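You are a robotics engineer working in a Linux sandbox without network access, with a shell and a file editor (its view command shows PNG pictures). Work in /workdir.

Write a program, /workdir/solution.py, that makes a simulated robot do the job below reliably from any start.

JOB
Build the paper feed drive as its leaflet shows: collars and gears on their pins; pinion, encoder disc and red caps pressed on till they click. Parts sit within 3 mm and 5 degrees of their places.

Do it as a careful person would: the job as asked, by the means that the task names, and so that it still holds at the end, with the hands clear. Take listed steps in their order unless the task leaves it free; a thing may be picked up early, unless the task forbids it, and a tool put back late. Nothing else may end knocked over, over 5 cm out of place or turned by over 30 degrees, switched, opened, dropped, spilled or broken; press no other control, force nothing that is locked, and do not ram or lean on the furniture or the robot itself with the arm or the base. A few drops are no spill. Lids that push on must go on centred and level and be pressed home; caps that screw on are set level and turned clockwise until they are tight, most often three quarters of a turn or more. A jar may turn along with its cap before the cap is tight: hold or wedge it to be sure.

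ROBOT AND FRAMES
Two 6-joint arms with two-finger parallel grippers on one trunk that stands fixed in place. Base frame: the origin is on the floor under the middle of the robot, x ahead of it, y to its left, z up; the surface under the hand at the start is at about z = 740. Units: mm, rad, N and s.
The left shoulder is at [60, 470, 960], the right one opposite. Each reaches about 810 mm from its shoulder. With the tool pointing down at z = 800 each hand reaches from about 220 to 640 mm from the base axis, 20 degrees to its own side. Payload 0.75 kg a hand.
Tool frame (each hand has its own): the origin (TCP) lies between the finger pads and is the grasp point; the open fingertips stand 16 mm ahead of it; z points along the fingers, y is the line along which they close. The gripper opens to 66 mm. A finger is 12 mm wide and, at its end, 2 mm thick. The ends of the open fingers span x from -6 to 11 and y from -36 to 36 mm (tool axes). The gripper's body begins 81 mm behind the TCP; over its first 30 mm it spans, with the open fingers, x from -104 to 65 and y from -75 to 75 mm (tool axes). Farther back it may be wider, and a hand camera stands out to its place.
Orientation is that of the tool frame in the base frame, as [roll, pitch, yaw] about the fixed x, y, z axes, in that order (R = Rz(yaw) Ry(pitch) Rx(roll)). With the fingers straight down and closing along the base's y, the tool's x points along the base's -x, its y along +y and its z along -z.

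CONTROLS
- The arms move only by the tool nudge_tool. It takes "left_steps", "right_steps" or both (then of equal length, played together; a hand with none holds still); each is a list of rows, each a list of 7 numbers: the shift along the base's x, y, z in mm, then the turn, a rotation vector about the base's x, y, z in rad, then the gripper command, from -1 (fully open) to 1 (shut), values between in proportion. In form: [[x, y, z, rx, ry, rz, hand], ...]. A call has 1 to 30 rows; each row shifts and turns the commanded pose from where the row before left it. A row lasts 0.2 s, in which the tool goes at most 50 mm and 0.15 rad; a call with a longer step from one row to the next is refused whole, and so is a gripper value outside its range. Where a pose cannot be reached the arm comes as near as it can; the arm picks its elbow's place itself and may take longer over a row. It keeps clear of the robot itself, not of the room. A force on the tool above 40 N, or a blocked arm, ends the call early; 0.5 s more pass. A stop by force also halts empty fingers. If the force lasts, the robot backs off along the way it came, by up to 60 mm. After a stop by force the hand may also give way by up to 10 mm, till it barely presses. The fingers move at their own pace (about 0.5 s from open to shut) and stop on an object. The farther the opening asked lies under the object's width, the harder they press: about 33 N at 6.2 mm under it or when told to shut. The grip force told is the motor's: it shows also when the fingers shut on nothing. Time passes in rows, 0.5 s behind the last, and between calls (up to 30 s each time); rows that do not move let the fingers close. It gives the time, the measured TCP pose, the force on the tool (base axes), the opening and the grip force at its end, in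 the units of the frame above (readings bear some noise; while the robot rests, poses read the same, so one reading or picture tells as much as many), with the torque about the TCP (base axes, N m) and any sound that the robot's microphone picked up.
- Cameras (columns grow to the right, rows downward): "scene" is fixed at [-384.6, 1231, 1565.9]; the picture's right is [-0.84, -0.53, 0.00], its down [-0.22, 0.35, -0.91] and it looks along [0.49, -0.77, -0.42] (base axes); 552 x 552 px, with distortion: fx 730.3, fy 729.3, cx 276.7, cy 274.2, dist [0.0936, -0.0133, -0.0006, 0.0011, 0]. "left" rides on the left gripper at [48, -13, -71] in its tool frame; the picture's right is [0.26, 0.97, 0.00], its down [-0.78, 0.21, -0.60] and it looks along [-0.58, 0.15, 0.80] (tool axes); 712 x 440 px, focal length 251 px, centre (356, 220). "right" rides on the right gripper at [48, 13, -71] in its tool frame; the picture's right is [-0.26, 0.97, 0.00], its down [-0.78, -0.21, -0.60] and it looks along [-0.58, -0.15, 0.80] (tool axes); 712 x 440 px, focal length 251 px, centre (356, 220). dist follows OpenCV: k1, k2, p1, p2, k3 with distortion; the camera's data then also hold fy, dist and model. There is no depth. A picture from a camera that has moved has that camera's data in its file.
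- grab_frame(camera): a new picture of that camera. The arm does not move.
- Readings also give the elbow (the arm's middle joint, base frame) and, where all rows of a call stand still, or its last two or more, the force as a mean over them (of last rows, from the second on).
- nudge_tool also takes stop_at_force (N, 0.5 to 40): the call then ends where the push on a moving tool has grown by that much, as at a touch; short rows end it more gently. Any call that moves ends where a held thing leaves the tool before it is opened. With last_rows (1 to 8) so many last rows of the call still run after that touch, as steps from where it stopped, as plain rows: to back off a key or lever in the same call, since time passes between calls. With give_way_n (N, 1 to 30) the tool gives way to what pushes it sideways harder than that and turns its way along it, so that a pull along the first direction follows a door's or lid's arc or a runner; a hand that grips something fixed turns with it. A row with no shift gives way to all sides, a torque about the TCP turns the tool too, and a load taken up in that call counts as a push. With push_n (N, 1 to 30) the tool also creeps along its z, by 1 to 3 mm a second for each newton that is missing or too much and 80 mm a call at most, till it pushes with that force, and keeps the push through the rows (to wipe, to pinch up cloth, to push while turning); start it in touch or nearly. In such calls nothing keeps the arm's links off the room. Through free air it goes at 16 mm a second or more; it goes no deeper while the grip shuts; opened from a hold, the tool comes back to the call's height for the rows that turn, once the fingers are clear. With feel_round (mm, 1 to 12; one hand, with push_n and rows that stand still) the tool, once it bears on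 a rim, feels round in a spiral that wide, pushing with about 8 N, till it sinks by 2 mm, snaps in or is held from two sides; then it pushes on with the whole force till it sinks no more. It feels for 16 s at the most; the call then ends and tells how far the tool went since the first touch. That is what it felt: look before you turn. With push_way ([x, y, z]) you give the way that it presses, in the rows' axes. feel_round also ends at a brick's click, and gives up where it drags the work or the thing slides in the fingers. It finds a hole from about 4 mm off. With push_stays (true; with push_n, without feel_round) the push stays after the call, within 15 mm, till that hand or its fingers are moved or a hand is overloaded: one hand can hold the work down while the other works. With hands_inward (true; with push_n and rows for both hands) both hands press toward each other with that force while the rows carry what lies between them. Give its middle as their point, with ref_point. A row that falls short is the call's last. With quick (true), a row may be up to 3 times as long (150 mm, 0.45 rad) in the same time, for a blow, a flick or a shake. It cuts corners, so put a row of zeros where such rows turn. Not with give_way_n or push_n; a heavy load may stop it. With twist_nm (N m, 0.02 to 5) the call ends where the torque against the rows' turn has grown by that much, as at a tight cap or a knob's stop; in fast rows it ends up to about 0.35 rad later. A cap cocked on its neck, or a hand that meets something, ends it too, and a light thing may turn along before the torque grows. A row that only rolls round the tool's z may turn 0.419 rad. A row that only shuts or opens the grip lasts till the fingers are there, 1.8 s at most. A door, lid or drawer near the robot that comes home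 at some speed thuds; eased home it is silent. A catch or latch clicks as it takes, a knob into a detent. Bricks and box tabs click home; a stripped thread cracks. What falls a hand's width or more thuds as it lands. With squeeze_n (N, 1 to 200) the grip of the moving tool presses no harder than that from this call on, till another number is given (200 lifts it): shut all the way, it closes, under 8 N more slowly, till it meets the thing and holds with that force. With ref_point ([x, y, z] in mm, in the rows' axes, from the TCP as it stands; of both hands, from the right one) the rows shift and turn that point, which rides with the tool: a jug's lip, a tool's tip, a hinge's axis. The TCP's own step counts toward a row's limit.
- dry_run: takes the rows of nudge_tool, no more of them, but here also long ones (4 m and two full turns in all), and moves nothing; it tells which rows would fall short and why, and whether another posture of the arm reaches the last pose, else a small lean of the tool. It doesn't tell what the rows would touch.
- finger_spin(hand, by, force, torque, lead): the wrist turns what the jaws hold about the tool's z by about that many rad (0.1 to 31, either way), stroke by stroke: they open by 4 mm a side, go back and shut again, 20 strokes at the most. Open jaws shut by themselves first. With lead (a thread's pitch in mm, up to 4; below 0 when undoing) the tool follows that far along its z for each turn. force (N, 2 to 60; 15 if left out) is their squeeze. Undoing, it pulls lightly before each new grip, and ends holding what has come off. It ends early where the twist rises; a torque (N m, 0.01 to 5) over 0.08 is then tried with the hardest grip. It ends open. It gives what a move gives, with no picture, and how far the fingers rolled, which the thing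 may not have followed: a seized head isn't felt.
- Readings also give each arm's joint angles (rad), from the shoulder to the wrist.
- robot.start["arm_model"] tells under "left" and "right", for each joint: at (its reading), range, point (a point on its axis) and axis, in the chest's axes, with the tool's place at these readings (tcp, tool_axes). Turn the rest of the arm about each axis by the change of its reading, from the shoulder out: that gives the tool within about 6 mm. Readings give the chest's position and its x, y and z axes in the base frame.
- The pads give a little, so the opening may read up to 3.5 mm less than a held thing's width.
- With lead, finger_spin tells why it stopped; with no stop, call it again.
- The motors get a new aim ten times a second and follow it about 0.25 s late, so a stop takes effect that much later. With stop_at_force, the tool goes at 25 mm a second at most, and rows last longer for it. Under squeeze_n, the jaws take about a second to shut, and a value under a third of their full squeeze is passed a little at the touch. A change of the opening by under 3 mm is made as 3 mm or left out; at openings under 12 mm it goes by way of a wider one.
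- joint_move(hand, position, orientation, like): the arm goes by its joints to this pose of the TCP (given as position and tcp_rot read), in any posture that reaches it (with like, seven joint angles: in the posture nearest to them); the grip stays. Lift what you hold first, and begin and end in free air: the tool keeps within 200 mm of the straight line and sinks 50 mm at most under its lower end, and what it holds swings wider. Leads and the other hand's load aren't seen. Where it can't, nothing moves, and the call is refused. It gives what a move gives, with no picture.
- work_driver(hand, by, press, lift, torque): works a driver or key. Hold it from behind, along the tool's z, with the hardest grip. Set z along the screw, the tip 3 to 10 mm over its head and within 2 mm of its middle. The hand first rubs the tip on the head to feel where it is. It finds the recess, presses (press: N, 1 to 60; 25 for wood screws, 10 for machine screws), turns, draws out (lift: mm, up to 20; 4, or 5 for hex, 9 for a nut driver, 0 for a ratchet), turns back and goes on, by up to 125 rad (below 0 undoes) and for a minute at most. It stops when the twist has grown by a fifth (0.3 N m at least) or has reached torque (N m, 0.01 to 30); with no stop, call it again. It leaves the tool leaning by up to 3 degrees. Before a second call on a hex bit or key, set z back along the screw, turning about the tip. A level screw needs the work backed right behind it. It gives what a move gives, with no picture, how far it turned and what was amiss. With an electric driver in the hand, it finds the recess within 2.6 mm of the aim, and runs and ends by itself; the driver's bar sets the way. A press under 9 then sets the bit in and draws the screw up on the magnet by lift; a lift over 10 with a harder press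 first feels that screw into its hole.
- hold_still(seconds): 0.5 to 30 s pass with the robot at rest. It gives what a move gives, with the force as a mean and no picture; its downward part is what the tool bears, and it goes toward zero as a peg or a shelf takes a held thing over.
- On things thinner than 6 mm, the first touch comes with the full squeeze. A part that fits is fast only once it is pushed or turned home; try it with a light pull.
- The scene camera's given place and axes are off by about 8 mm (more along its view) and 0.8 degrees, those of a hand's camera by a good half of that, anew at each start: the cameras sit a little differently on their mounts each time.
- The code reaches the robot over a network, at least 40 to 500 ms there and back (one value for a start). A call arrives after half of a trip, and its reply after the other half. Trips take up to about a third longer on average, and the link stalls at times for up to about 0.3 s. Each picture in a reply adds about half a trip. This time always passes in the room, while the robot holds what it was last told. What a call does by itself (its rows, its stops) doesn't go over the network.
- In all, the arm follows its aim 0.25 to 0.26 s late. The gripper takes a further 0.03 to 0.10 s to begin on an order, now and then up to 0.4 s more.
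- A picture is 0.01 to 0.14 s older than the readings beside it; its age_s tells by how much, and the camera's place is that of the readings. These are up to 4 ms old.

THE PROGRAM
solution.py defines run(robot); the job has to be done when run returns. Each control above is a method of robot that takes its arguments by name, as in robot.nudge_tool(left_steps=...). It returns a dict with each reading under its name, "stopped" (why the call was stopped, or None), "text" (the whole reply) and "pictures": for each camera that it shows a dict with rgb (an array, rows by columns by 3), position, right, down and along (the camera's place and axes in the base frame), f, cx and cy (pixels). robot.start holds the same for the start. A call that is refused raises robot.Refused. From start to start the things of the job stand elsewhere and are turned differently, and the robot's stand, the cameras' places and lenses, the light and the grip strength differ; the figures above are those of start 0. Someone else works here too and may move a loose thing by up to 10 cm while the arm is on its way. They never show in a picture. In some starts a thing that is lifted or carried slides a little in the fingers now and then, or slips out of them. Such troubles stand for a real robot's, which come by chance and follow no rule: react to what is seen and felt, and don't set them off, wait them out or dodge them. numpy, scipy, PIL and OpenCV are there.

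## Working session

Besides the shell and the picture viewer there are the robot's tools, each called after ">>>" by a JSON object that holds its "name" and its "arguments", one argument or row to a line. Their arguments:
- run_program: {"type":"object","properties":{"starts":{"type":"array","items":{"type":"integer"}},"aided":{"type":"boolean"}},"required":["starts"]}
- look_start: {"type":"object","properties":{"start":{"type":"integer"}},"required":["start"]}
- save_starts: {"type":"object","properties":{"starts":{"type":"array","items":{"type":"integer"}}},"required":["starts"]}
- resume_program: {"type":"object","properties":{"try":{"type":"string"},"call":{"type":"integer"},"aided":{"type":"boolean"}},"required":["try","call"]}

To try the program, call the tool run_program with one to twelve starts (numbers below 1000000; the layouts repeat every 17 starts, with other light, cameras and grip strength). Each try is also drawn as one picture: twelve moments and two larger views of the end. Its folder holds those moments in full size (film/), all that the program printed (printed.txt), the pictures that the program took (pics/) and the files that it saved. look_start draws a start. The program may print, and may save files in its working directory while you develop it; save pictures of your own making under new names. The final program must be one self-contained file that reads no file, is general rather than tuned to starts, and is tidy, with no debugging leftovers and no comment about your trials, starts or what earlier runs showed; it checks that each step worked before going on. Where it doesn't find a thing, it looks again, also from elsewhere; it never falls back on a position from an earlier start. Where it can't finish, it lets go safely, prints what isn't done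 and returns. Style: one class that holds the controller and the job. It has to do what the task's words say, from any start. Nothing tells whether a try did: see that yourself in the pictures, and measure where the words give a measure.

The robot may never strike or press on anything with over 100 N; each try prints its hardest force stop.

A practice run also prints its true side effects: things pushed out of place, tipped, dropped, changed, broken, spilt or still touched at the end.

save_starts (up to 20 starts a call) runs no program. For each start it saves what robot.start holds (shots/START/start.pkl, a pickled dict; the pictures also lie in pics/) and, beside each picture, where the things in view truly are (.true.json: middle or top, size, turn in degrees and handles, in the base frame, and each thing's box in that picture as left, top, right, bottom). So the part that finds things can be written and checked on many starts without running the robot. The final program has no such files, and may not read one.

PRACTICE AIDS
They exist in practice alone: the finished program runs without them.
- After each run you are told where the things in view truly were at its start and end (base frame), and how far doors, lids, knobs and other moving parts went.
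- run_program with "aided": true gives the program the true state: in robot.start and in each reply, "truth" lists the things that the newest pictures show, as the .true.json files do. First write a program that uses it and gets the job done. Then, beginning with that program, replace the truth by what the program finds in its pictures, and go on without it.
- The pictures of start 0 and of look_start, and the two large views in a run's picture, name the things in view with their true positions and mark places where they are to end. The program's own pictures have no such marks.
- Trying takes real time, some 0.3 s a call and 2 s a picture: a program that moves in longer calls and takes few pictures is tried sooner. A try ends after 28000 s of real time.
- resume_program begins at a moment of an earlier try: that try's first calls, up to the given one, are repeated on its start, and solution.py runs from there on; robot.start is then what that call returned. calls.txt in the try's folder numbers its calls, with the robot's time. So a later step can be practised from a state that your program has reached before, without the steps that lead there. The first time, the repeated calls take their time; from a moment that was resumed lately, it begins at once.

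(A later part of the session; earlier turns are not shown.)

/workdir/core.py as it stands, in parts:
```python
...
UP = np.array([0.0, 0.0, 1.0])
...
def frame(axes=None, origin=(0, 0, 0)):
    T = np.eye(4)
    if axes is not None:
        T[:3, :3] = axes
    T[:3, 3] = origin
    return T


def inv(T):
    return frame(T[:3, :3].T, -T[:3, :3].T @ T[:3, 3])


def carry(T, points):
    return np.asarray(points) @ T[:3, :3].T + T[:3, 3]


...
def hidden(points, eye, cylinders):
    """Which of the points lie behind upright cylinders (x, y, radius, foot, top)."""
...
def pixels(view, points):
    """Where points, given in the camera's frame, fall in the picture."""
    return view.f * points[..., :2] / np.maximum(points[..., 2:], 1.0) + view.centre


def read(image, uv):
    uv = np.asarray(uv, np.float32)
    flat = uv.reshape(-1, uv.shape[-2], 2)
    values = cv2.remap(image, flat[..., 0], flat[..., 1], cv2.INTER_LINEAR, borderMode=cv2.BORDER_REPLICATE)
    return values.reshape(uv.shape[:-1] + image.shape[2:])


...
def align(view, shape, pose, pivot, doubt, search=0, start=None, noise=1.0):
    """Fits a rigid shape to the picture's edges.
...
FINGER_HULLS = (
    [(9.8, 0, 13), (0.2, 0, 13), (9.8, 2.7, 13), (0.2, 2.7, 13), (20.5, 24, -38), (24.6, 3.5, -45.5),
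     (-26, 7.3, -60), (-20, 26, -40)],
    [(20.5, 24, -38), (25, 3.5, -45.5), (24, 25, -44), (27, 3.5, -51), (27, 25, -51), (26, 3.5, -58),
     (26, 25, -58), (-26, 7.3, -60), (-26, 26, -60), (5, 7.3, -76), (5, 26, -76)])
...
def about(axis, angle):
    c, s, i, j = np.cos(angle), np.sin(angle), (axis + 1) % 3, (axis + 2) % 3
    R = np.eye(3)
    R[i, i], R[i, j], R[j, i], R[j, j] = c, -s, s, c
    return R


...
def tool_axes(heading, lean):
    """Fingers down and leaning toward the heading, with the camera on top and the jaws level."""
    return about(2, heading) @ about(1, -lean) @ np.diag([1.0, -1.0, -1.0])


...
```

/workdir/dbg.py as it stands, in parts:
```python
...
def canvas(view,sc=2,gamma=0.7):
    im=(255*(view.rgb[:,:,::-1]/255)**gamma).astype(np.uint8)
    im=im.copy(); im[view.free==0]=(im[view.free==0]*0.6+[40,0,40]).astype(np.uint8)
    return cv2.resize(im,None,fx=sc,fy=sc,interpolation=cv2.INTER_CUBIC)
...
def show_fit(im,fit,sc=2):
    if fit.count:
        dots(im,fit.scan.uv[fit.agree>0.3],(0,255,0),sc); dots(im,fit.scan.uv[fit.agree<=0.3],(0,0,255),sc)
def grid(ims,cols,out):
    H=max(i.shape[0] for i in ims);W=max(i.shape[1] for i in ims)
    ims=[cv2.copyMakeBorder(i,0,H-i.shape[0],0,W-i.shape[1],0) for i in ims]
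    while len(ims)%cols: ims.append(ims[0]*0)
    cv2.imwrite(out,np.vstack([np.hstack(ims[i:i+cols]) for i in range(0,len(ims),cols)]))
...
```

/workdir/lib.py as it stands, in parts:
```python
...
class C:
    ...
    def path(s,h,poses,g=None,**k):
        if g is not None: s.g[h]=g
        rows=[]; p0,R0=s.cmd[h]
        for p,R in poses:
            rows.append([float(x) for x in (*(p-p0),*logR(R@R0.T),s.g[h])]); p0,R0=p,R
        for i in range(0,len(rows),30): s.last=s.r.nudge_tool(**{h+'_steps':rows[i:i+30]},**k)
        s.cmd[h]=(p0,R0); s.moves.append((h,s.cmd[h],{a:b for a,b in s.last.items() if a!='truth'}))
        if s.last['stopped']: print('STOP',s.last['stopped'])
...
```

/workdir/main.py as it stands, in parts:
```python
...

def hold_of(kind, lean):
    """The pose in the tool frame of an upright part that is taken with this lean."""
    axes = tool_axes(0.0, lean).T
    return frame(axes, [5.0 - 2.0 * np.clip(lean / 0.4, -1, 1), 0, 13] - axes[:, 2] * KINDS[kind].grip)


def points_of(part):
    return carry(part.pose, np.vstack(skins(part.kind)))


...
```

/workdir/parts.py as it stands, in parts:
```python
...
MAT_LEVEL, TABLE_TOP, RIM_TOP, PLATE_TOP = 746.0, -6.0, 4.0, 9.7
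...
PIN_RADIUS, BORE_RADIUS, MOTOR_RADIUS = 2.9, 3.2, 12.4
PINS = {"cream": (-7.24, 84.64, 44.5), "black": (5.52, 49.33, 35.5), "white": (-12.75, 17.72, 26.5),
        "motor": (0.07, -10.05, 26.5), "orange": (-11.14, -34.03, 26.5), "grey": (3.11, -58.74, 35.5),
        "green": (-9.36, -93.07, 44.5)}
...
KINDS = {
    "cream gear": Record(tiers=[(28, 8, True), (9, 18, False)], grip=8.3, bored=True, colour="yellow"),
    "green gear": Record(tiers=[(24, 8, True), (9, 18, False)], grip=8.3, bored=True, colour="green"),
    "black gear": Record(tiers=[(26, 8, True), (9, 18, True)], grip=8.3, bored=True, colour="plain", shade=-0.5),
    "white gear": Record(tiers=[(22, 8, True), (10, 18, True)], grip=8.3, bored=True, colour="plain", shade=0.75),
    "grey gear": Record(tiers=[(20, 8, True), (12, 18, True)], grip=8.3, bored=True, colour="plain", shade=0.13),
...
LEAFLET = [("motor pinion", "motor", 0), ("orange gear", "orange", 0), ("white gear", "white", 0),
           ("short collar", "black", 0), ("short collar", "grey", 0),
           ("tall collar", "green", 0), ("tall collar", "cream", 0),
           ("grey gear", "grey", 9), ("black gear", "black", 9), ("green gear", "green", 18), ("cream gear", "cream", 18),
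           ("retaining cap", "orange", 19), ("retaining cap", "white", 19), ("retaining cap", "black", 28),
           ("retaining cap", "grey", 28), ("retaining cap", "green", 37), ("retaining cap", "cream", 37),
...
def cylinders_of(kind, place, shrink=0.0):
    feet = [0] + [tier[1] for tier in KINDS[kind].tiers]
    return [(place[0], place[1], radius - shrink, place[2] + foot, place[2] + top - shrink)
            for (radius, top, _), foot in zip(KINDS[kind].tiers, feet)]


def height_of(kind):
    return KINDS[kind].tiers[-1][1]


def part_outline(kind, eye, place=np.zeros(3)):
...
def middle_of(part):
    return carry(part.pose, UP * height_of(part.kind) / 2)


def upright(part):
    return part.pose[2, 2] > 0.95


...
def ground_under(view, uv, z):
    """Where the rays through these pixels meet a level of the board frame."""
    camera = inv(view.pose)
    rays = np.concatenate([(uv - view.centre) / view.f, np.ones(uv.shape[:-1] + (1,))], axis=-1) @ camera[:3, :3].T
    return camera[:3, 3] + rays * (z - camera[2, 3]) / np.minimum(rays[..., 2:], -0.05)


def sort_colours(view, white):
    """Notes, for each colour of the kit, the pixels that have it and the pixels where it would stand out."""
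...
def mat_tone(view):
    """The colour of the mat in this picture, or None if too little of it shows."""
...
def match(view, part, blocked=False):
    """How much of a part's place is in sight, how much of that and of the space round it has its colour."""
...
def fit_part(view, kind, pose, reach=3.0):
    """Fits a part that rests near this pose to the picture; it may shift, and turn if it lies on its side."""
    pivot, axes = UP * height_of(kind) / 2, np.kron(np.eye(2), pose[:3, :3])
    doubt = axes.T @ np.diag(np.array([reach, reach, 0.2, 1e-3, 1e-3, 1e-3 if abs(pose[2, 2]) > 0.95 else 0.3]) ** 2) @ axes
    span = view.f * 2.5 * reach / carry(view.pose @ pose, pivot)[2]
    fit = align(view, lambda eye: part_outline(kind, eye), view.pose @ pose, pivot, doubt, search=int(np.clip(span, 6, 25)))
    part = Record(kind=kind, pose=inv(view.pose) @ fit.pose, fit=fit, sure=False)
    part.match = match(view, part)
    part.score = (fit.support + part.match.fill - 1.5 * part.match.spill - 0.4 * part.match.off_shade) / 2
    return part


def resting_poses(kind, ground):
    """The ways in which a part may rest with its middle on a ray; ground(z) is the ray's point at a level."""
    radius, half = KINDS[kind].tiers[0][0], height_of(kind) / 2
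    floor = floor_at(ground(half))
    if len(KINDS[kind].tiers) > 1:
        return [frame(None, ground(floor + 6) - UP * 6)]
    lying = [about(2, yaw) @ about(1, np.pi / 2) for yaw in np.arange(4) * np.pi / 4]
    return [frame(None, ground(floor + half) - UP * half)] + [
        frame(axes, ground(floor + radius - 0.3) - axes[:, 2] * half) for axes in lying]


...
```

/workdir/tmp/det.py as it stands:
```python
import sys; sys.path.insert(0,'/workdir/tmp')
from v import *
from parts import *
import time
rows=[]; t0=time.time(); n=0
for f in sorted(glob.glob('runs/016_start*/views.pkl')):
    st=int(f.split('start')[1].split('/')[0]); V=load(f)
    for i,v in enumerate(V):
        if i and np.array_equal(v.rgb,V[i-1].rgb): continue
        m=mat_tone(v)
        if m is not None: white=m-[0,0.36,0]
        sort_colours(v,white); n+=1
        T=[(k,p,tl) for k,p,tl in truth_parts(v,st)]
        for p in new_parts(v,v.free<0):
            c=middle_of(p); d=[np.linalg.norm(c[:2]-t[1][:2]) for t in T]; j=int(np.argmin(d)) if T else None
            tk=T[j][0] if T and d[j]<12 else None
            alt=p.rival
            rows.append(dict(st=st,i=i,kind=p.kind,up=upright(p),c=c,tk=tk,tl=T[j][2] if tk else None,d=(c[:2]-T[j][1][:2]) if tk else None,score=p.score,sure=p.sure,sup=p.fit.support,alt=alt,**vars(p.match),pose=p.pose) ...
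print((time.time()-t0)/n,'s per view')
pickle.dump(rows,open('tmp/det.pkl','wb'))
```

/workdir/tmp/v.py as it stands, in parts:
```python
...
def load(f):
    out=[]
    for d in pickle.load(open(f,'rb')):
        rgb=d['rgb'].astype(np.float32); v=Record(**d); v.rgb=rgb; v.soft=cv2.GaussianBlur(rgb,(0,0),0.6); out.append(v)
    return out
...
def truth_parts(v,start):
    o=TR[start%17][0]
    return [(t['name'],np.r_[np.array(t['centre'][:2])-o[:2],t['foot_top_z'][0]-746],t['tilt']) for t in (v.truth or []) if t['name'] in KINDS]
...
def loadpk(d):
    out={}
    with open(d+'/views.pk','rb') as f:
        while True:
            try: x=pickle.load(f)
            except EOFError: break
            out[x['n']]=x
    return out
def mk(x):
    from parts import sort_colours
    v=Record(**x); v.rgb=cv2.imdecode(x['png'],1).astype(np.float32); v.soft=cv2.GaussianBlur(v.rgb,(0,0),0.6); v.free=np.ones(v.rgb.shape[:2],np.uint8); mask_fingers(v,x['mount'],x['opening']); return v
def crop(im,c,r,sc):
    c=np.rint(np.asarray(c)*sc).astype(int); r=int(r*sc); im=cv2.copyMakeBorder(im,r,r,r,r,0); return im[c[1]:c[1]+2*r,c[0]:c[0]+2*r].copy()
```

```bash
cd /workdir && cat > tmp/one.py <<'E'
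import sys; sys.path.insert(0,'/workdir/tmp')
from v import *
from parts import *
V=load('runs/016_start35/views.pkl'); v=V[7]; m=mat_tone(v); sort_colours(v,m-[0,.36,0]); c=np.array([-150.72,202.29,7.7])
ims=[]
for pose in resting_poses('motor pinion',lambda z:ground_under(v,pixels(v,carry(v.pose,c)),z)):
    p=fit_part(v,'motor pinion',pose); print(upright(p),round(p.score,2),round(p.fit.support,2),vars(p.match),middle_of(p))
    im=canvas(v,5); show_fit(im,p.fit,5); ims.append(crop(im,pixels(v,carry(v.pose,c)),30,5))
print(truth_parts(v,35)); print(inv(v.pose)[:3,3])
grid(ims,5,'tmp/a.png')
E
python3 tmp/one.py | cut -c1-400
```

```text
True 0.55 0.6 {'seen': np.float64(0.998805256869773), 'fill': np.float64(0.7622461170848268), 'spill': np.float64(0.17857142857142858), 'off_shade': np.float64(0.0)} [-154.61  201.67    9.  ]
False 0.66 0.54 {'seen': np.float64(0.9989473684210526), 'fill': np.float64(0.8242105263157895), 'spill': np.float64(0.022187004754358162), 'off_shade': np.float64(0.0)} [-153.11  202.76    7.7 ]
False 0.61 0.44 {'seen': np.float64(0.9989506820566632), 'fill': np.float64(0.8310598111227702), 'spill': np.float64(0.03293413173652695), 'off_shade': np.float64(0.0)} [-151.1   203.43    7.7 ]
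False 0.69 0.61 {'seen': np.float64(0.9988151658767772), 'fill': np.float64(0.8874407582938388), 'spill': np.float64(0.07325383304940375), 'off_shade': np.float64(0.0)} [-152.65  202.32    7.71]
False 0.66 0.56 {'seen': np.float64(0.998812351543943), 'fill': np.float64(0.8836104513064132), 'spill': np.float64(0.07931034482758621), 'off_shade': np.float64(0.0)} [-152.3   201.36    7.7 ]
[('white gear', array([-112., -272.,    0.]), 0), ('black gear', array([  12., -176.,    0.]), 0), ('short collar', array([-101.,  259.,    0.]), 0), ('cream gear', array([ 25., 180.,   0.]), 0), ('tall collar', array([-149.,   27.,    0.]), 0), ('orange gear', array([ -97., -207.,    0.]), 0), ('grey gear', array([ 37., 255.,   0.]), 0), ('short collar', array([-133.,   66.,    0.]), 0), ('green 
[-97.29 222.52 156.55]
```

View /workdir/tmp/a.png

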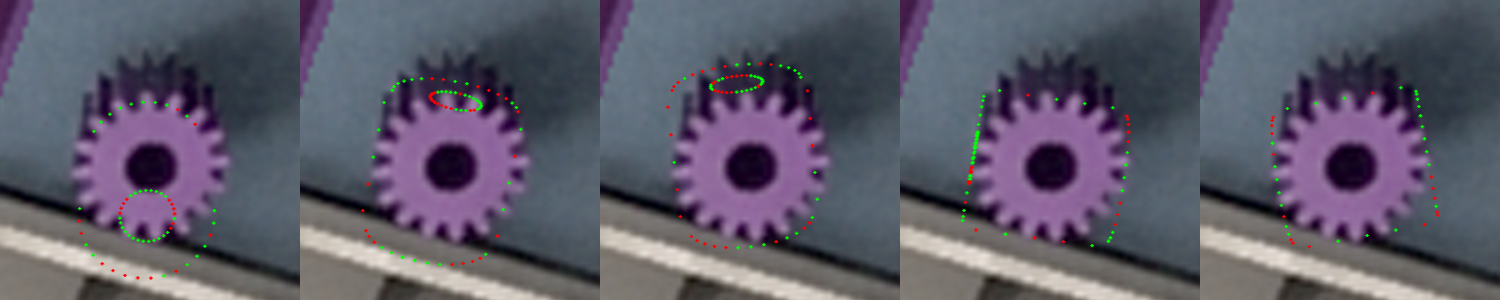

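```bash
cd /workdir && python3 - <<'E'
s=open('parts.py').read()
old=s[s.index("    span = view.f * 2.5 * reach / carry"):s.index("def resting_poses")]
new='''    span, readings = view.f * 2.5 * reach / carry(view.pose @ pose, pivot)[2], []
    for search in (0, int(np.clip(span, 6, 25))):
        fit = align(view, lambda eye: part_outline(kind, eye), view.pose @ pose, pivot, doubt, search)
        part = Record(kind=kind, pose=inv(view.pose) @ fit.pose, fit=fit, sure=False)
        if readings and np.abs(part.pose - readings[0].pose).max() < 0.3:
            break
        part.match = match(view, part)
        part.score = (fit.support + part.match.fill - 1.5 * part.match.spill - 0.4 * part.match.off_shade) / 2
        readings.append(part)
    return max(readings, key=lambda part: part.score)


'''
s=s.replace(old,new)
open('parts.py','w').write(s)
E
python3 tmp/one.py | cut -c1-200 | head -5;  python3 tmp/det.py && python3 tmp/det2.py | head -14
```

```text
True 0.89 0.88 {'seen': np.float64(0.9987849331713244), 'fill': np.float64(0.905224787363305), 'spill': np.float64(0.00676818950930626), 'off_shade': np.float64(0.0)} [-148.74  203.26    8.99]
False 0.66 0.54 {'seen': np.float64(0.9989473684210526), 'fill': np.float64(0.8242105263157895), 'spill': np.float64(0.022187004754358162), 'off_shade': np.float64(0.0)} [-153.11  202.76    7.7 ]
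False 0.61 0.44 {'seen': np.float64(0.9989506820566632), 'fill': np.float64(0.8310598111227702), 'spill': np.float64(0.03293413173652695), 'off_shade': np.float64(0.0)} [-151.1   203.43    7.7 ]
False 0.69 0.61 {'seen': np.float64(0.9988151658767772), 'fill': np.float64(0.8874407582938388), 'spill': np.float64(0.07325383304940375), 'off_shade': np.float64(0.0)} [-152.65  202.32    7.71]
False 0.66 0.56 {'seen': np.float64(0.998812351543943), 'fill': np.float64(0.8836104513064132), 'spill': np.float64(0.07931034482758621), 'off_shade': np.float64(0.0)} [-152.3   201.36    7.7 ]
0.8816475464553429 s per view
black gear     65 53 score [0.68 0.71 0.78] sup [0.48 0.5  0.62] fill [0.76 0.8  0.91] err [1.08 2.18 2.79] margin [0.05 0.1  0.37]
cream gear     53 48 score [0.74 0.77 0.81] sup [0.48 0.53 0.61] fill [0.82 0.87 0.95] err [0.9  2.25 2.64] margin [0.74 0.77 0.81]
encoder disc   63 60 score [0.85 0.89 0.93] sup [0.66 0.73 0.81] fill [0.91 0.94 0.99] err [0.82 2.44 3.  ] margin [0.28 0.37 0.45]
green gear     47 39 score [0.76 0.77 0.8 ] sup [0.49 0.53 0.61] fill [0.85 0.91 0.94] err [0.79 2.12 3.23] margin [0.76 0.77 0.8 ]
grey gear      55 46 score [0.69 0.71 0.81] sup [0.38 0.4  0.63] fill [0.88 0.89 0.94] err [1.17 2.39 2.69] margin [0.05 0.07 0.23]
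motor pinion   65 63 score [0.76 0.82 0.92] sup [0.6  0.69 0.89] fill [0.74 0.79 0.93] err [1.02 2.17 3.48] margin [0.08 0.12 0.21]
orange gear    56 54 score [0.73 0.76 0.86] sup [0.5  0.6  0.73] fill [0.78 0.82 0.93] err [0.83 1.63 2.43] margin [0.73 0.76 0.86]
retaining cap  253 209 score [0.85 0.91 0.98] sup [0.74 0.87 0.97] fill [0.76 0.84 0.95] err [0.85 2.2  3.96] margin [0.01 0.05 0.14]
short collar   127 110 score [0.71 0.86 0.92] sup [0.75 0.83 0.95] fill [0.61 0.69 0.84] err [0.89 2.23 3.39] margin [0.01 0.04 0.17]
tall collar    96 47 score [0.8  0.86 0.92] sup [0.76 0.91 0.96] fill [0.67 0.7  0.81] err [1.   2.3  3.09] margin [0.   0.   0.09]
white gear     62 56 score [0.71 0.76 0.82] sup [0.48 0.52 0.64] fill [0.91 0.95 0.98] err [0.9  2.2  2.53] margin [0.08 0.12 0.24]
34 18 Counter({'retaining cap': 6, 'tall collar': 2, 'short collar': 2})
35 16 Counter({'retaining cap': 6, 'short collar': 2})
37 16 Counter({'retaining cap': 5, 'short collar': 2, 'tall collar': 1})
```

```bash
cd /workdir && cat > tmp/seat.py <<'E'
import sys,re; sys.path.insert(0,'/workdir/tmp')
from v import *
from parts import *
res={}
def test(v,kind,pin,level,others):
    pose=frame(None,[*PINS[pin][:2],PLATE_TOP+level]); eye=inv(v.pose)[:3,3]
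    solids=[c for k,P in others for c in cylinders_of(k,P[:3,3]-pose[:3,3],0.3)]
    x,y,h=PINS[pin]
    if KINDS[kind].bored: solids.append((0,0,PIN_RADIUS+0.5,height_of(kind)-1,h-level))
    def shape(eye):
        e=part_outline(kind,eye); return e[~hidden(e[:,:3],eye,solids)]
    f=align(v,shape,v.pose@pose,np.zeros(3),[.3,.3,5,.003,.003,1e-4],search=12)
    g=align(v,shape,v.pose@pose,np.zeros(3),[.3,.3,1,.003,.003,1e-4])
    m=match(v,Record(kind=kind,pose=pose))
    return f.support,(inv(v.pose)@f.pose)[2,3]-pose[2,3],g.support,m.fill,m.seen
for d in sys.argv[1:]:
    D=loadpk(d); n=0
    for l in open(d+'/out.txt'):
        m=re.search(r'look#(\d+)',l)
        if m: n=int(m.group(1))
        if 'SEATED' in l:
            v=mk(D[n]); m=mat_tone(v); sort_colours(v,v.white if m is None else m-[0,.36,0]); i=len(v.fitted)-1
            if 'None' not in l: res.setdefault((LEAFLET[i][0],'yes'),[]).append(test(v,*LEAFLET[i],v.fitted[:-1]))
            for j in range(i+1,min(i+4,18)):
                if np.linalg.norm(np.array(PINS[LEAFLET[j][1]][:2])-PINS[LEAFLET[i][1]][:2])<70: res.setdefault((LEAFLET[j][0],'no'),[]).append(test(v,*LEAFLET[j],v.fitted))
for k in sorted(res):
    a=np.array(res[k]); print(k,len(a),'search',a[:,0].min().round(2),a[:,0].max().round(2),'dz',a[:,1].min().round(1),a[:,1].max().round(1),'tight',a[:,2].min().round(2),a[:,2].max().round(2),'fill',a[:,3].min().round(2),a[:,3].max().round(2))
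E
python3 tmp/seat.py runs/017_start[012]
```

```text
('black gear', 'no') 3 search 0.14 0.22 dz -8.7 0.2 tight 0.11 0.14 fill 0.0 0.0
('black gear', 'yes') 3 search 0.49 0.69 dz -2.2 -1.3 tight 0.51 0.73 fill 0.0 0.0
('cream gear', 'no') 3 search 0.15 0.17 dz -4.6 9.8 tight 0.07 0.17 fill 0.09 0.18
('cream gear', 'yes') 3 search 0.41 0.54 dz -1.1 0.0 tight 0.4 0.56 fill 0.83 0.97
('encoder disc', 'no') 3 search 0.2 0.32 dz -17.9 14.6 tight 0.24 0.28 fill 0.0 0.0
('encoder disc', 'yes') 3 search 0.54 0.65 dz 0.3 0.9 tight 0.54 0.66 fill 0.0 0.0
('green gear', 'no') 3 search 0.12 0.2 dz -8.4 17.6 tight 0.1 0.18 fill 0.0 0.0
('green gear', 'yes') 3 search 0.44 0.53 dz -1.1 -0.7 tight 0.45 0.53 fill 0.93 0.94
('grey gear', 'no') 6 search 0.13 0.29 dz -4.6 15.4 tight 0.09 0.22 fill 0.0 0.0
('grey gear', 'yes') 3 search 0.49 0.57 dz -1.7 -1.1 tight 0.5 0.58 fill 0.0 0.0
('motor pinion', 'yes') 3 search 0.64 0.74 dz 0.2 0.9 tight 0.65 0.74 fill 0.84 0.86
('orange gear', 'no') 3 search 0.1 0.21 dz -17.1 3.3 tight 0.05 0.15 fill 0.0 0.0
('orange gear', 'yes') 3 search 0.55 0.64 dz -2.4 -1.7 tight 0.57 0.63 fill 0.95 0.95
('retaining cap', 'no') 24 search 0.11 0.57 dz -23.2 15.0 tight 0.07 0.41 fill 0.0 0.24
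('retaining cap', 'yes') 18 search 0.85 0.99 dz -0.3 0.6 tight 0.87 0.99 fill 0.68 1.0
('short collar', 'no') 9 search 0.0 0.13 dz -5.3 22.3 tight 0.04 0.1 fill 0.0 0.0
('short collar', 'yes') 5 search 0.92 0.98 dz -0.6 1.1 tight 0.92 0.98 fill 0.79 0.85
('tall collar', 'no') 6 search 0.0 0.14 dz -0.1 15.5 tight 0.01 0.1 fill 0.0 0.0
('tall collar', 'yes') 6 search 0.81 0.97 dz -0.9 1.5 tight 0.84 0.97 fill 0.77 0.83
('white gear', 'no') 6 search 0.07 0.12 dz -17.1 11.1 tight 0.03 0.08 fill 0.0 0.0
('white gear', 'yes') 3 search 0.48 0.54 dz -3.6 -3.4 tight 0.43 0.47 fill 0.0 0.0
```

```bash
cd /workdir && python3 - <<'E'
s=open('parts.py').read()
s+='''

def height_on_pin(view, part, pin, others):
    """How high over its seat a part shows on its pin, or None if it does not show there."""
    place = part.pose[:3, 3]
    solids = [solid for other in others for solid in cylinders_of(other.kind, other.pose[:3, 3] - place, 0.3)]
    if KINDS[part.kind].bored:
        solids.append((0, 0, PIN_RADIUS + 0.5, height_of(part.kind) - 1, PLATE_TOP + PINS[pin][2] - place[2]))

    def shape(eye):
        edges = part_outline(part.kind, eye)
        return edges[~hidden(edges[:, :3], eye, solids)]
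    pin_length = PLATE_TOP + PINS[pin][2] - place[2]
    for height in np.arange(0, pin_length, 7):
        fit = align(view, shape, view.pose @ frame(None, place + UP * height), np.zeros(3), [.3, .3, 4, .003, .003, 1e-4], 10)
        pose = inv(view.pose) @ fit.pose
        coloured = KINDS[part.kind].colour == "plain" or match(view, Record(kind=part.kind, pose=pose)).fill > 0.5
        if fit.count > 25 and fit.support > (0.42 if height else 0.35) and coloured and pose[2, 3] > place[2] - 5.5:
            return pose[2, 3] - place[2]
    return None
'''
open('parts.py','w').write(s)
E
cat > tmp/mkmain.py <<'E'
s=open('old/main2.py').read()
def rep(a,b,n=1):
    global s
    assert s.count(a)>=1,a
    s=s.replace(a,b)
def between(a,b,new):
    global s
    i=s.index(a); j=s.index(b,i) if b else len(s); s=s[:i]+new+s[j:]
between('def hold_of','def points_of','''def hold_of(kind, lean, pitch=0.0):
    """The pose in the tool frame of a part that is taken with this lean, standing or pitched over toward the hand."""
    axes = tool_axes(0.0, lean).T
    tips = np.array([5.0 - 2.0 * np.clip(lean / 0.4, -1, 1), 0, 13])
    if abs(np.sin(pitch)) > 0.5:
        foot = [-7.3 * np.sign(pitch), 0, KINDS[kind].tiers[0][0] - 3.8]
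    else:
        foot = [0, 0, height_of(kind) * (abs(pitch) > 1) - KINDS[kind].grip]
    return frame(axes @ about(1, pitch), tips + axes @ foot)


def footing(kind, hold, pitch):
    """The pose in the tool frame of the ground on which a held part is to rest, pitched by this much."""
    axes, points = hold[:3, :3] @ about(1, -pitch), points_of(Record(kind=kind, pose=hold))
    middle, tips = points.mean(axis=0), np.array(FINGER_HULLS[0])[:2]
    lowest = min((points @ axes[:, 2]).min(), (tips @ axes[:, 2]).min() - 0.3)
    return frame(axes, middle + axes[:, 2] * (lowest - middle @ axes[:, 2]))


''')
open('main.py','w').write(s)
E
echo
```

```text
(no output)
```

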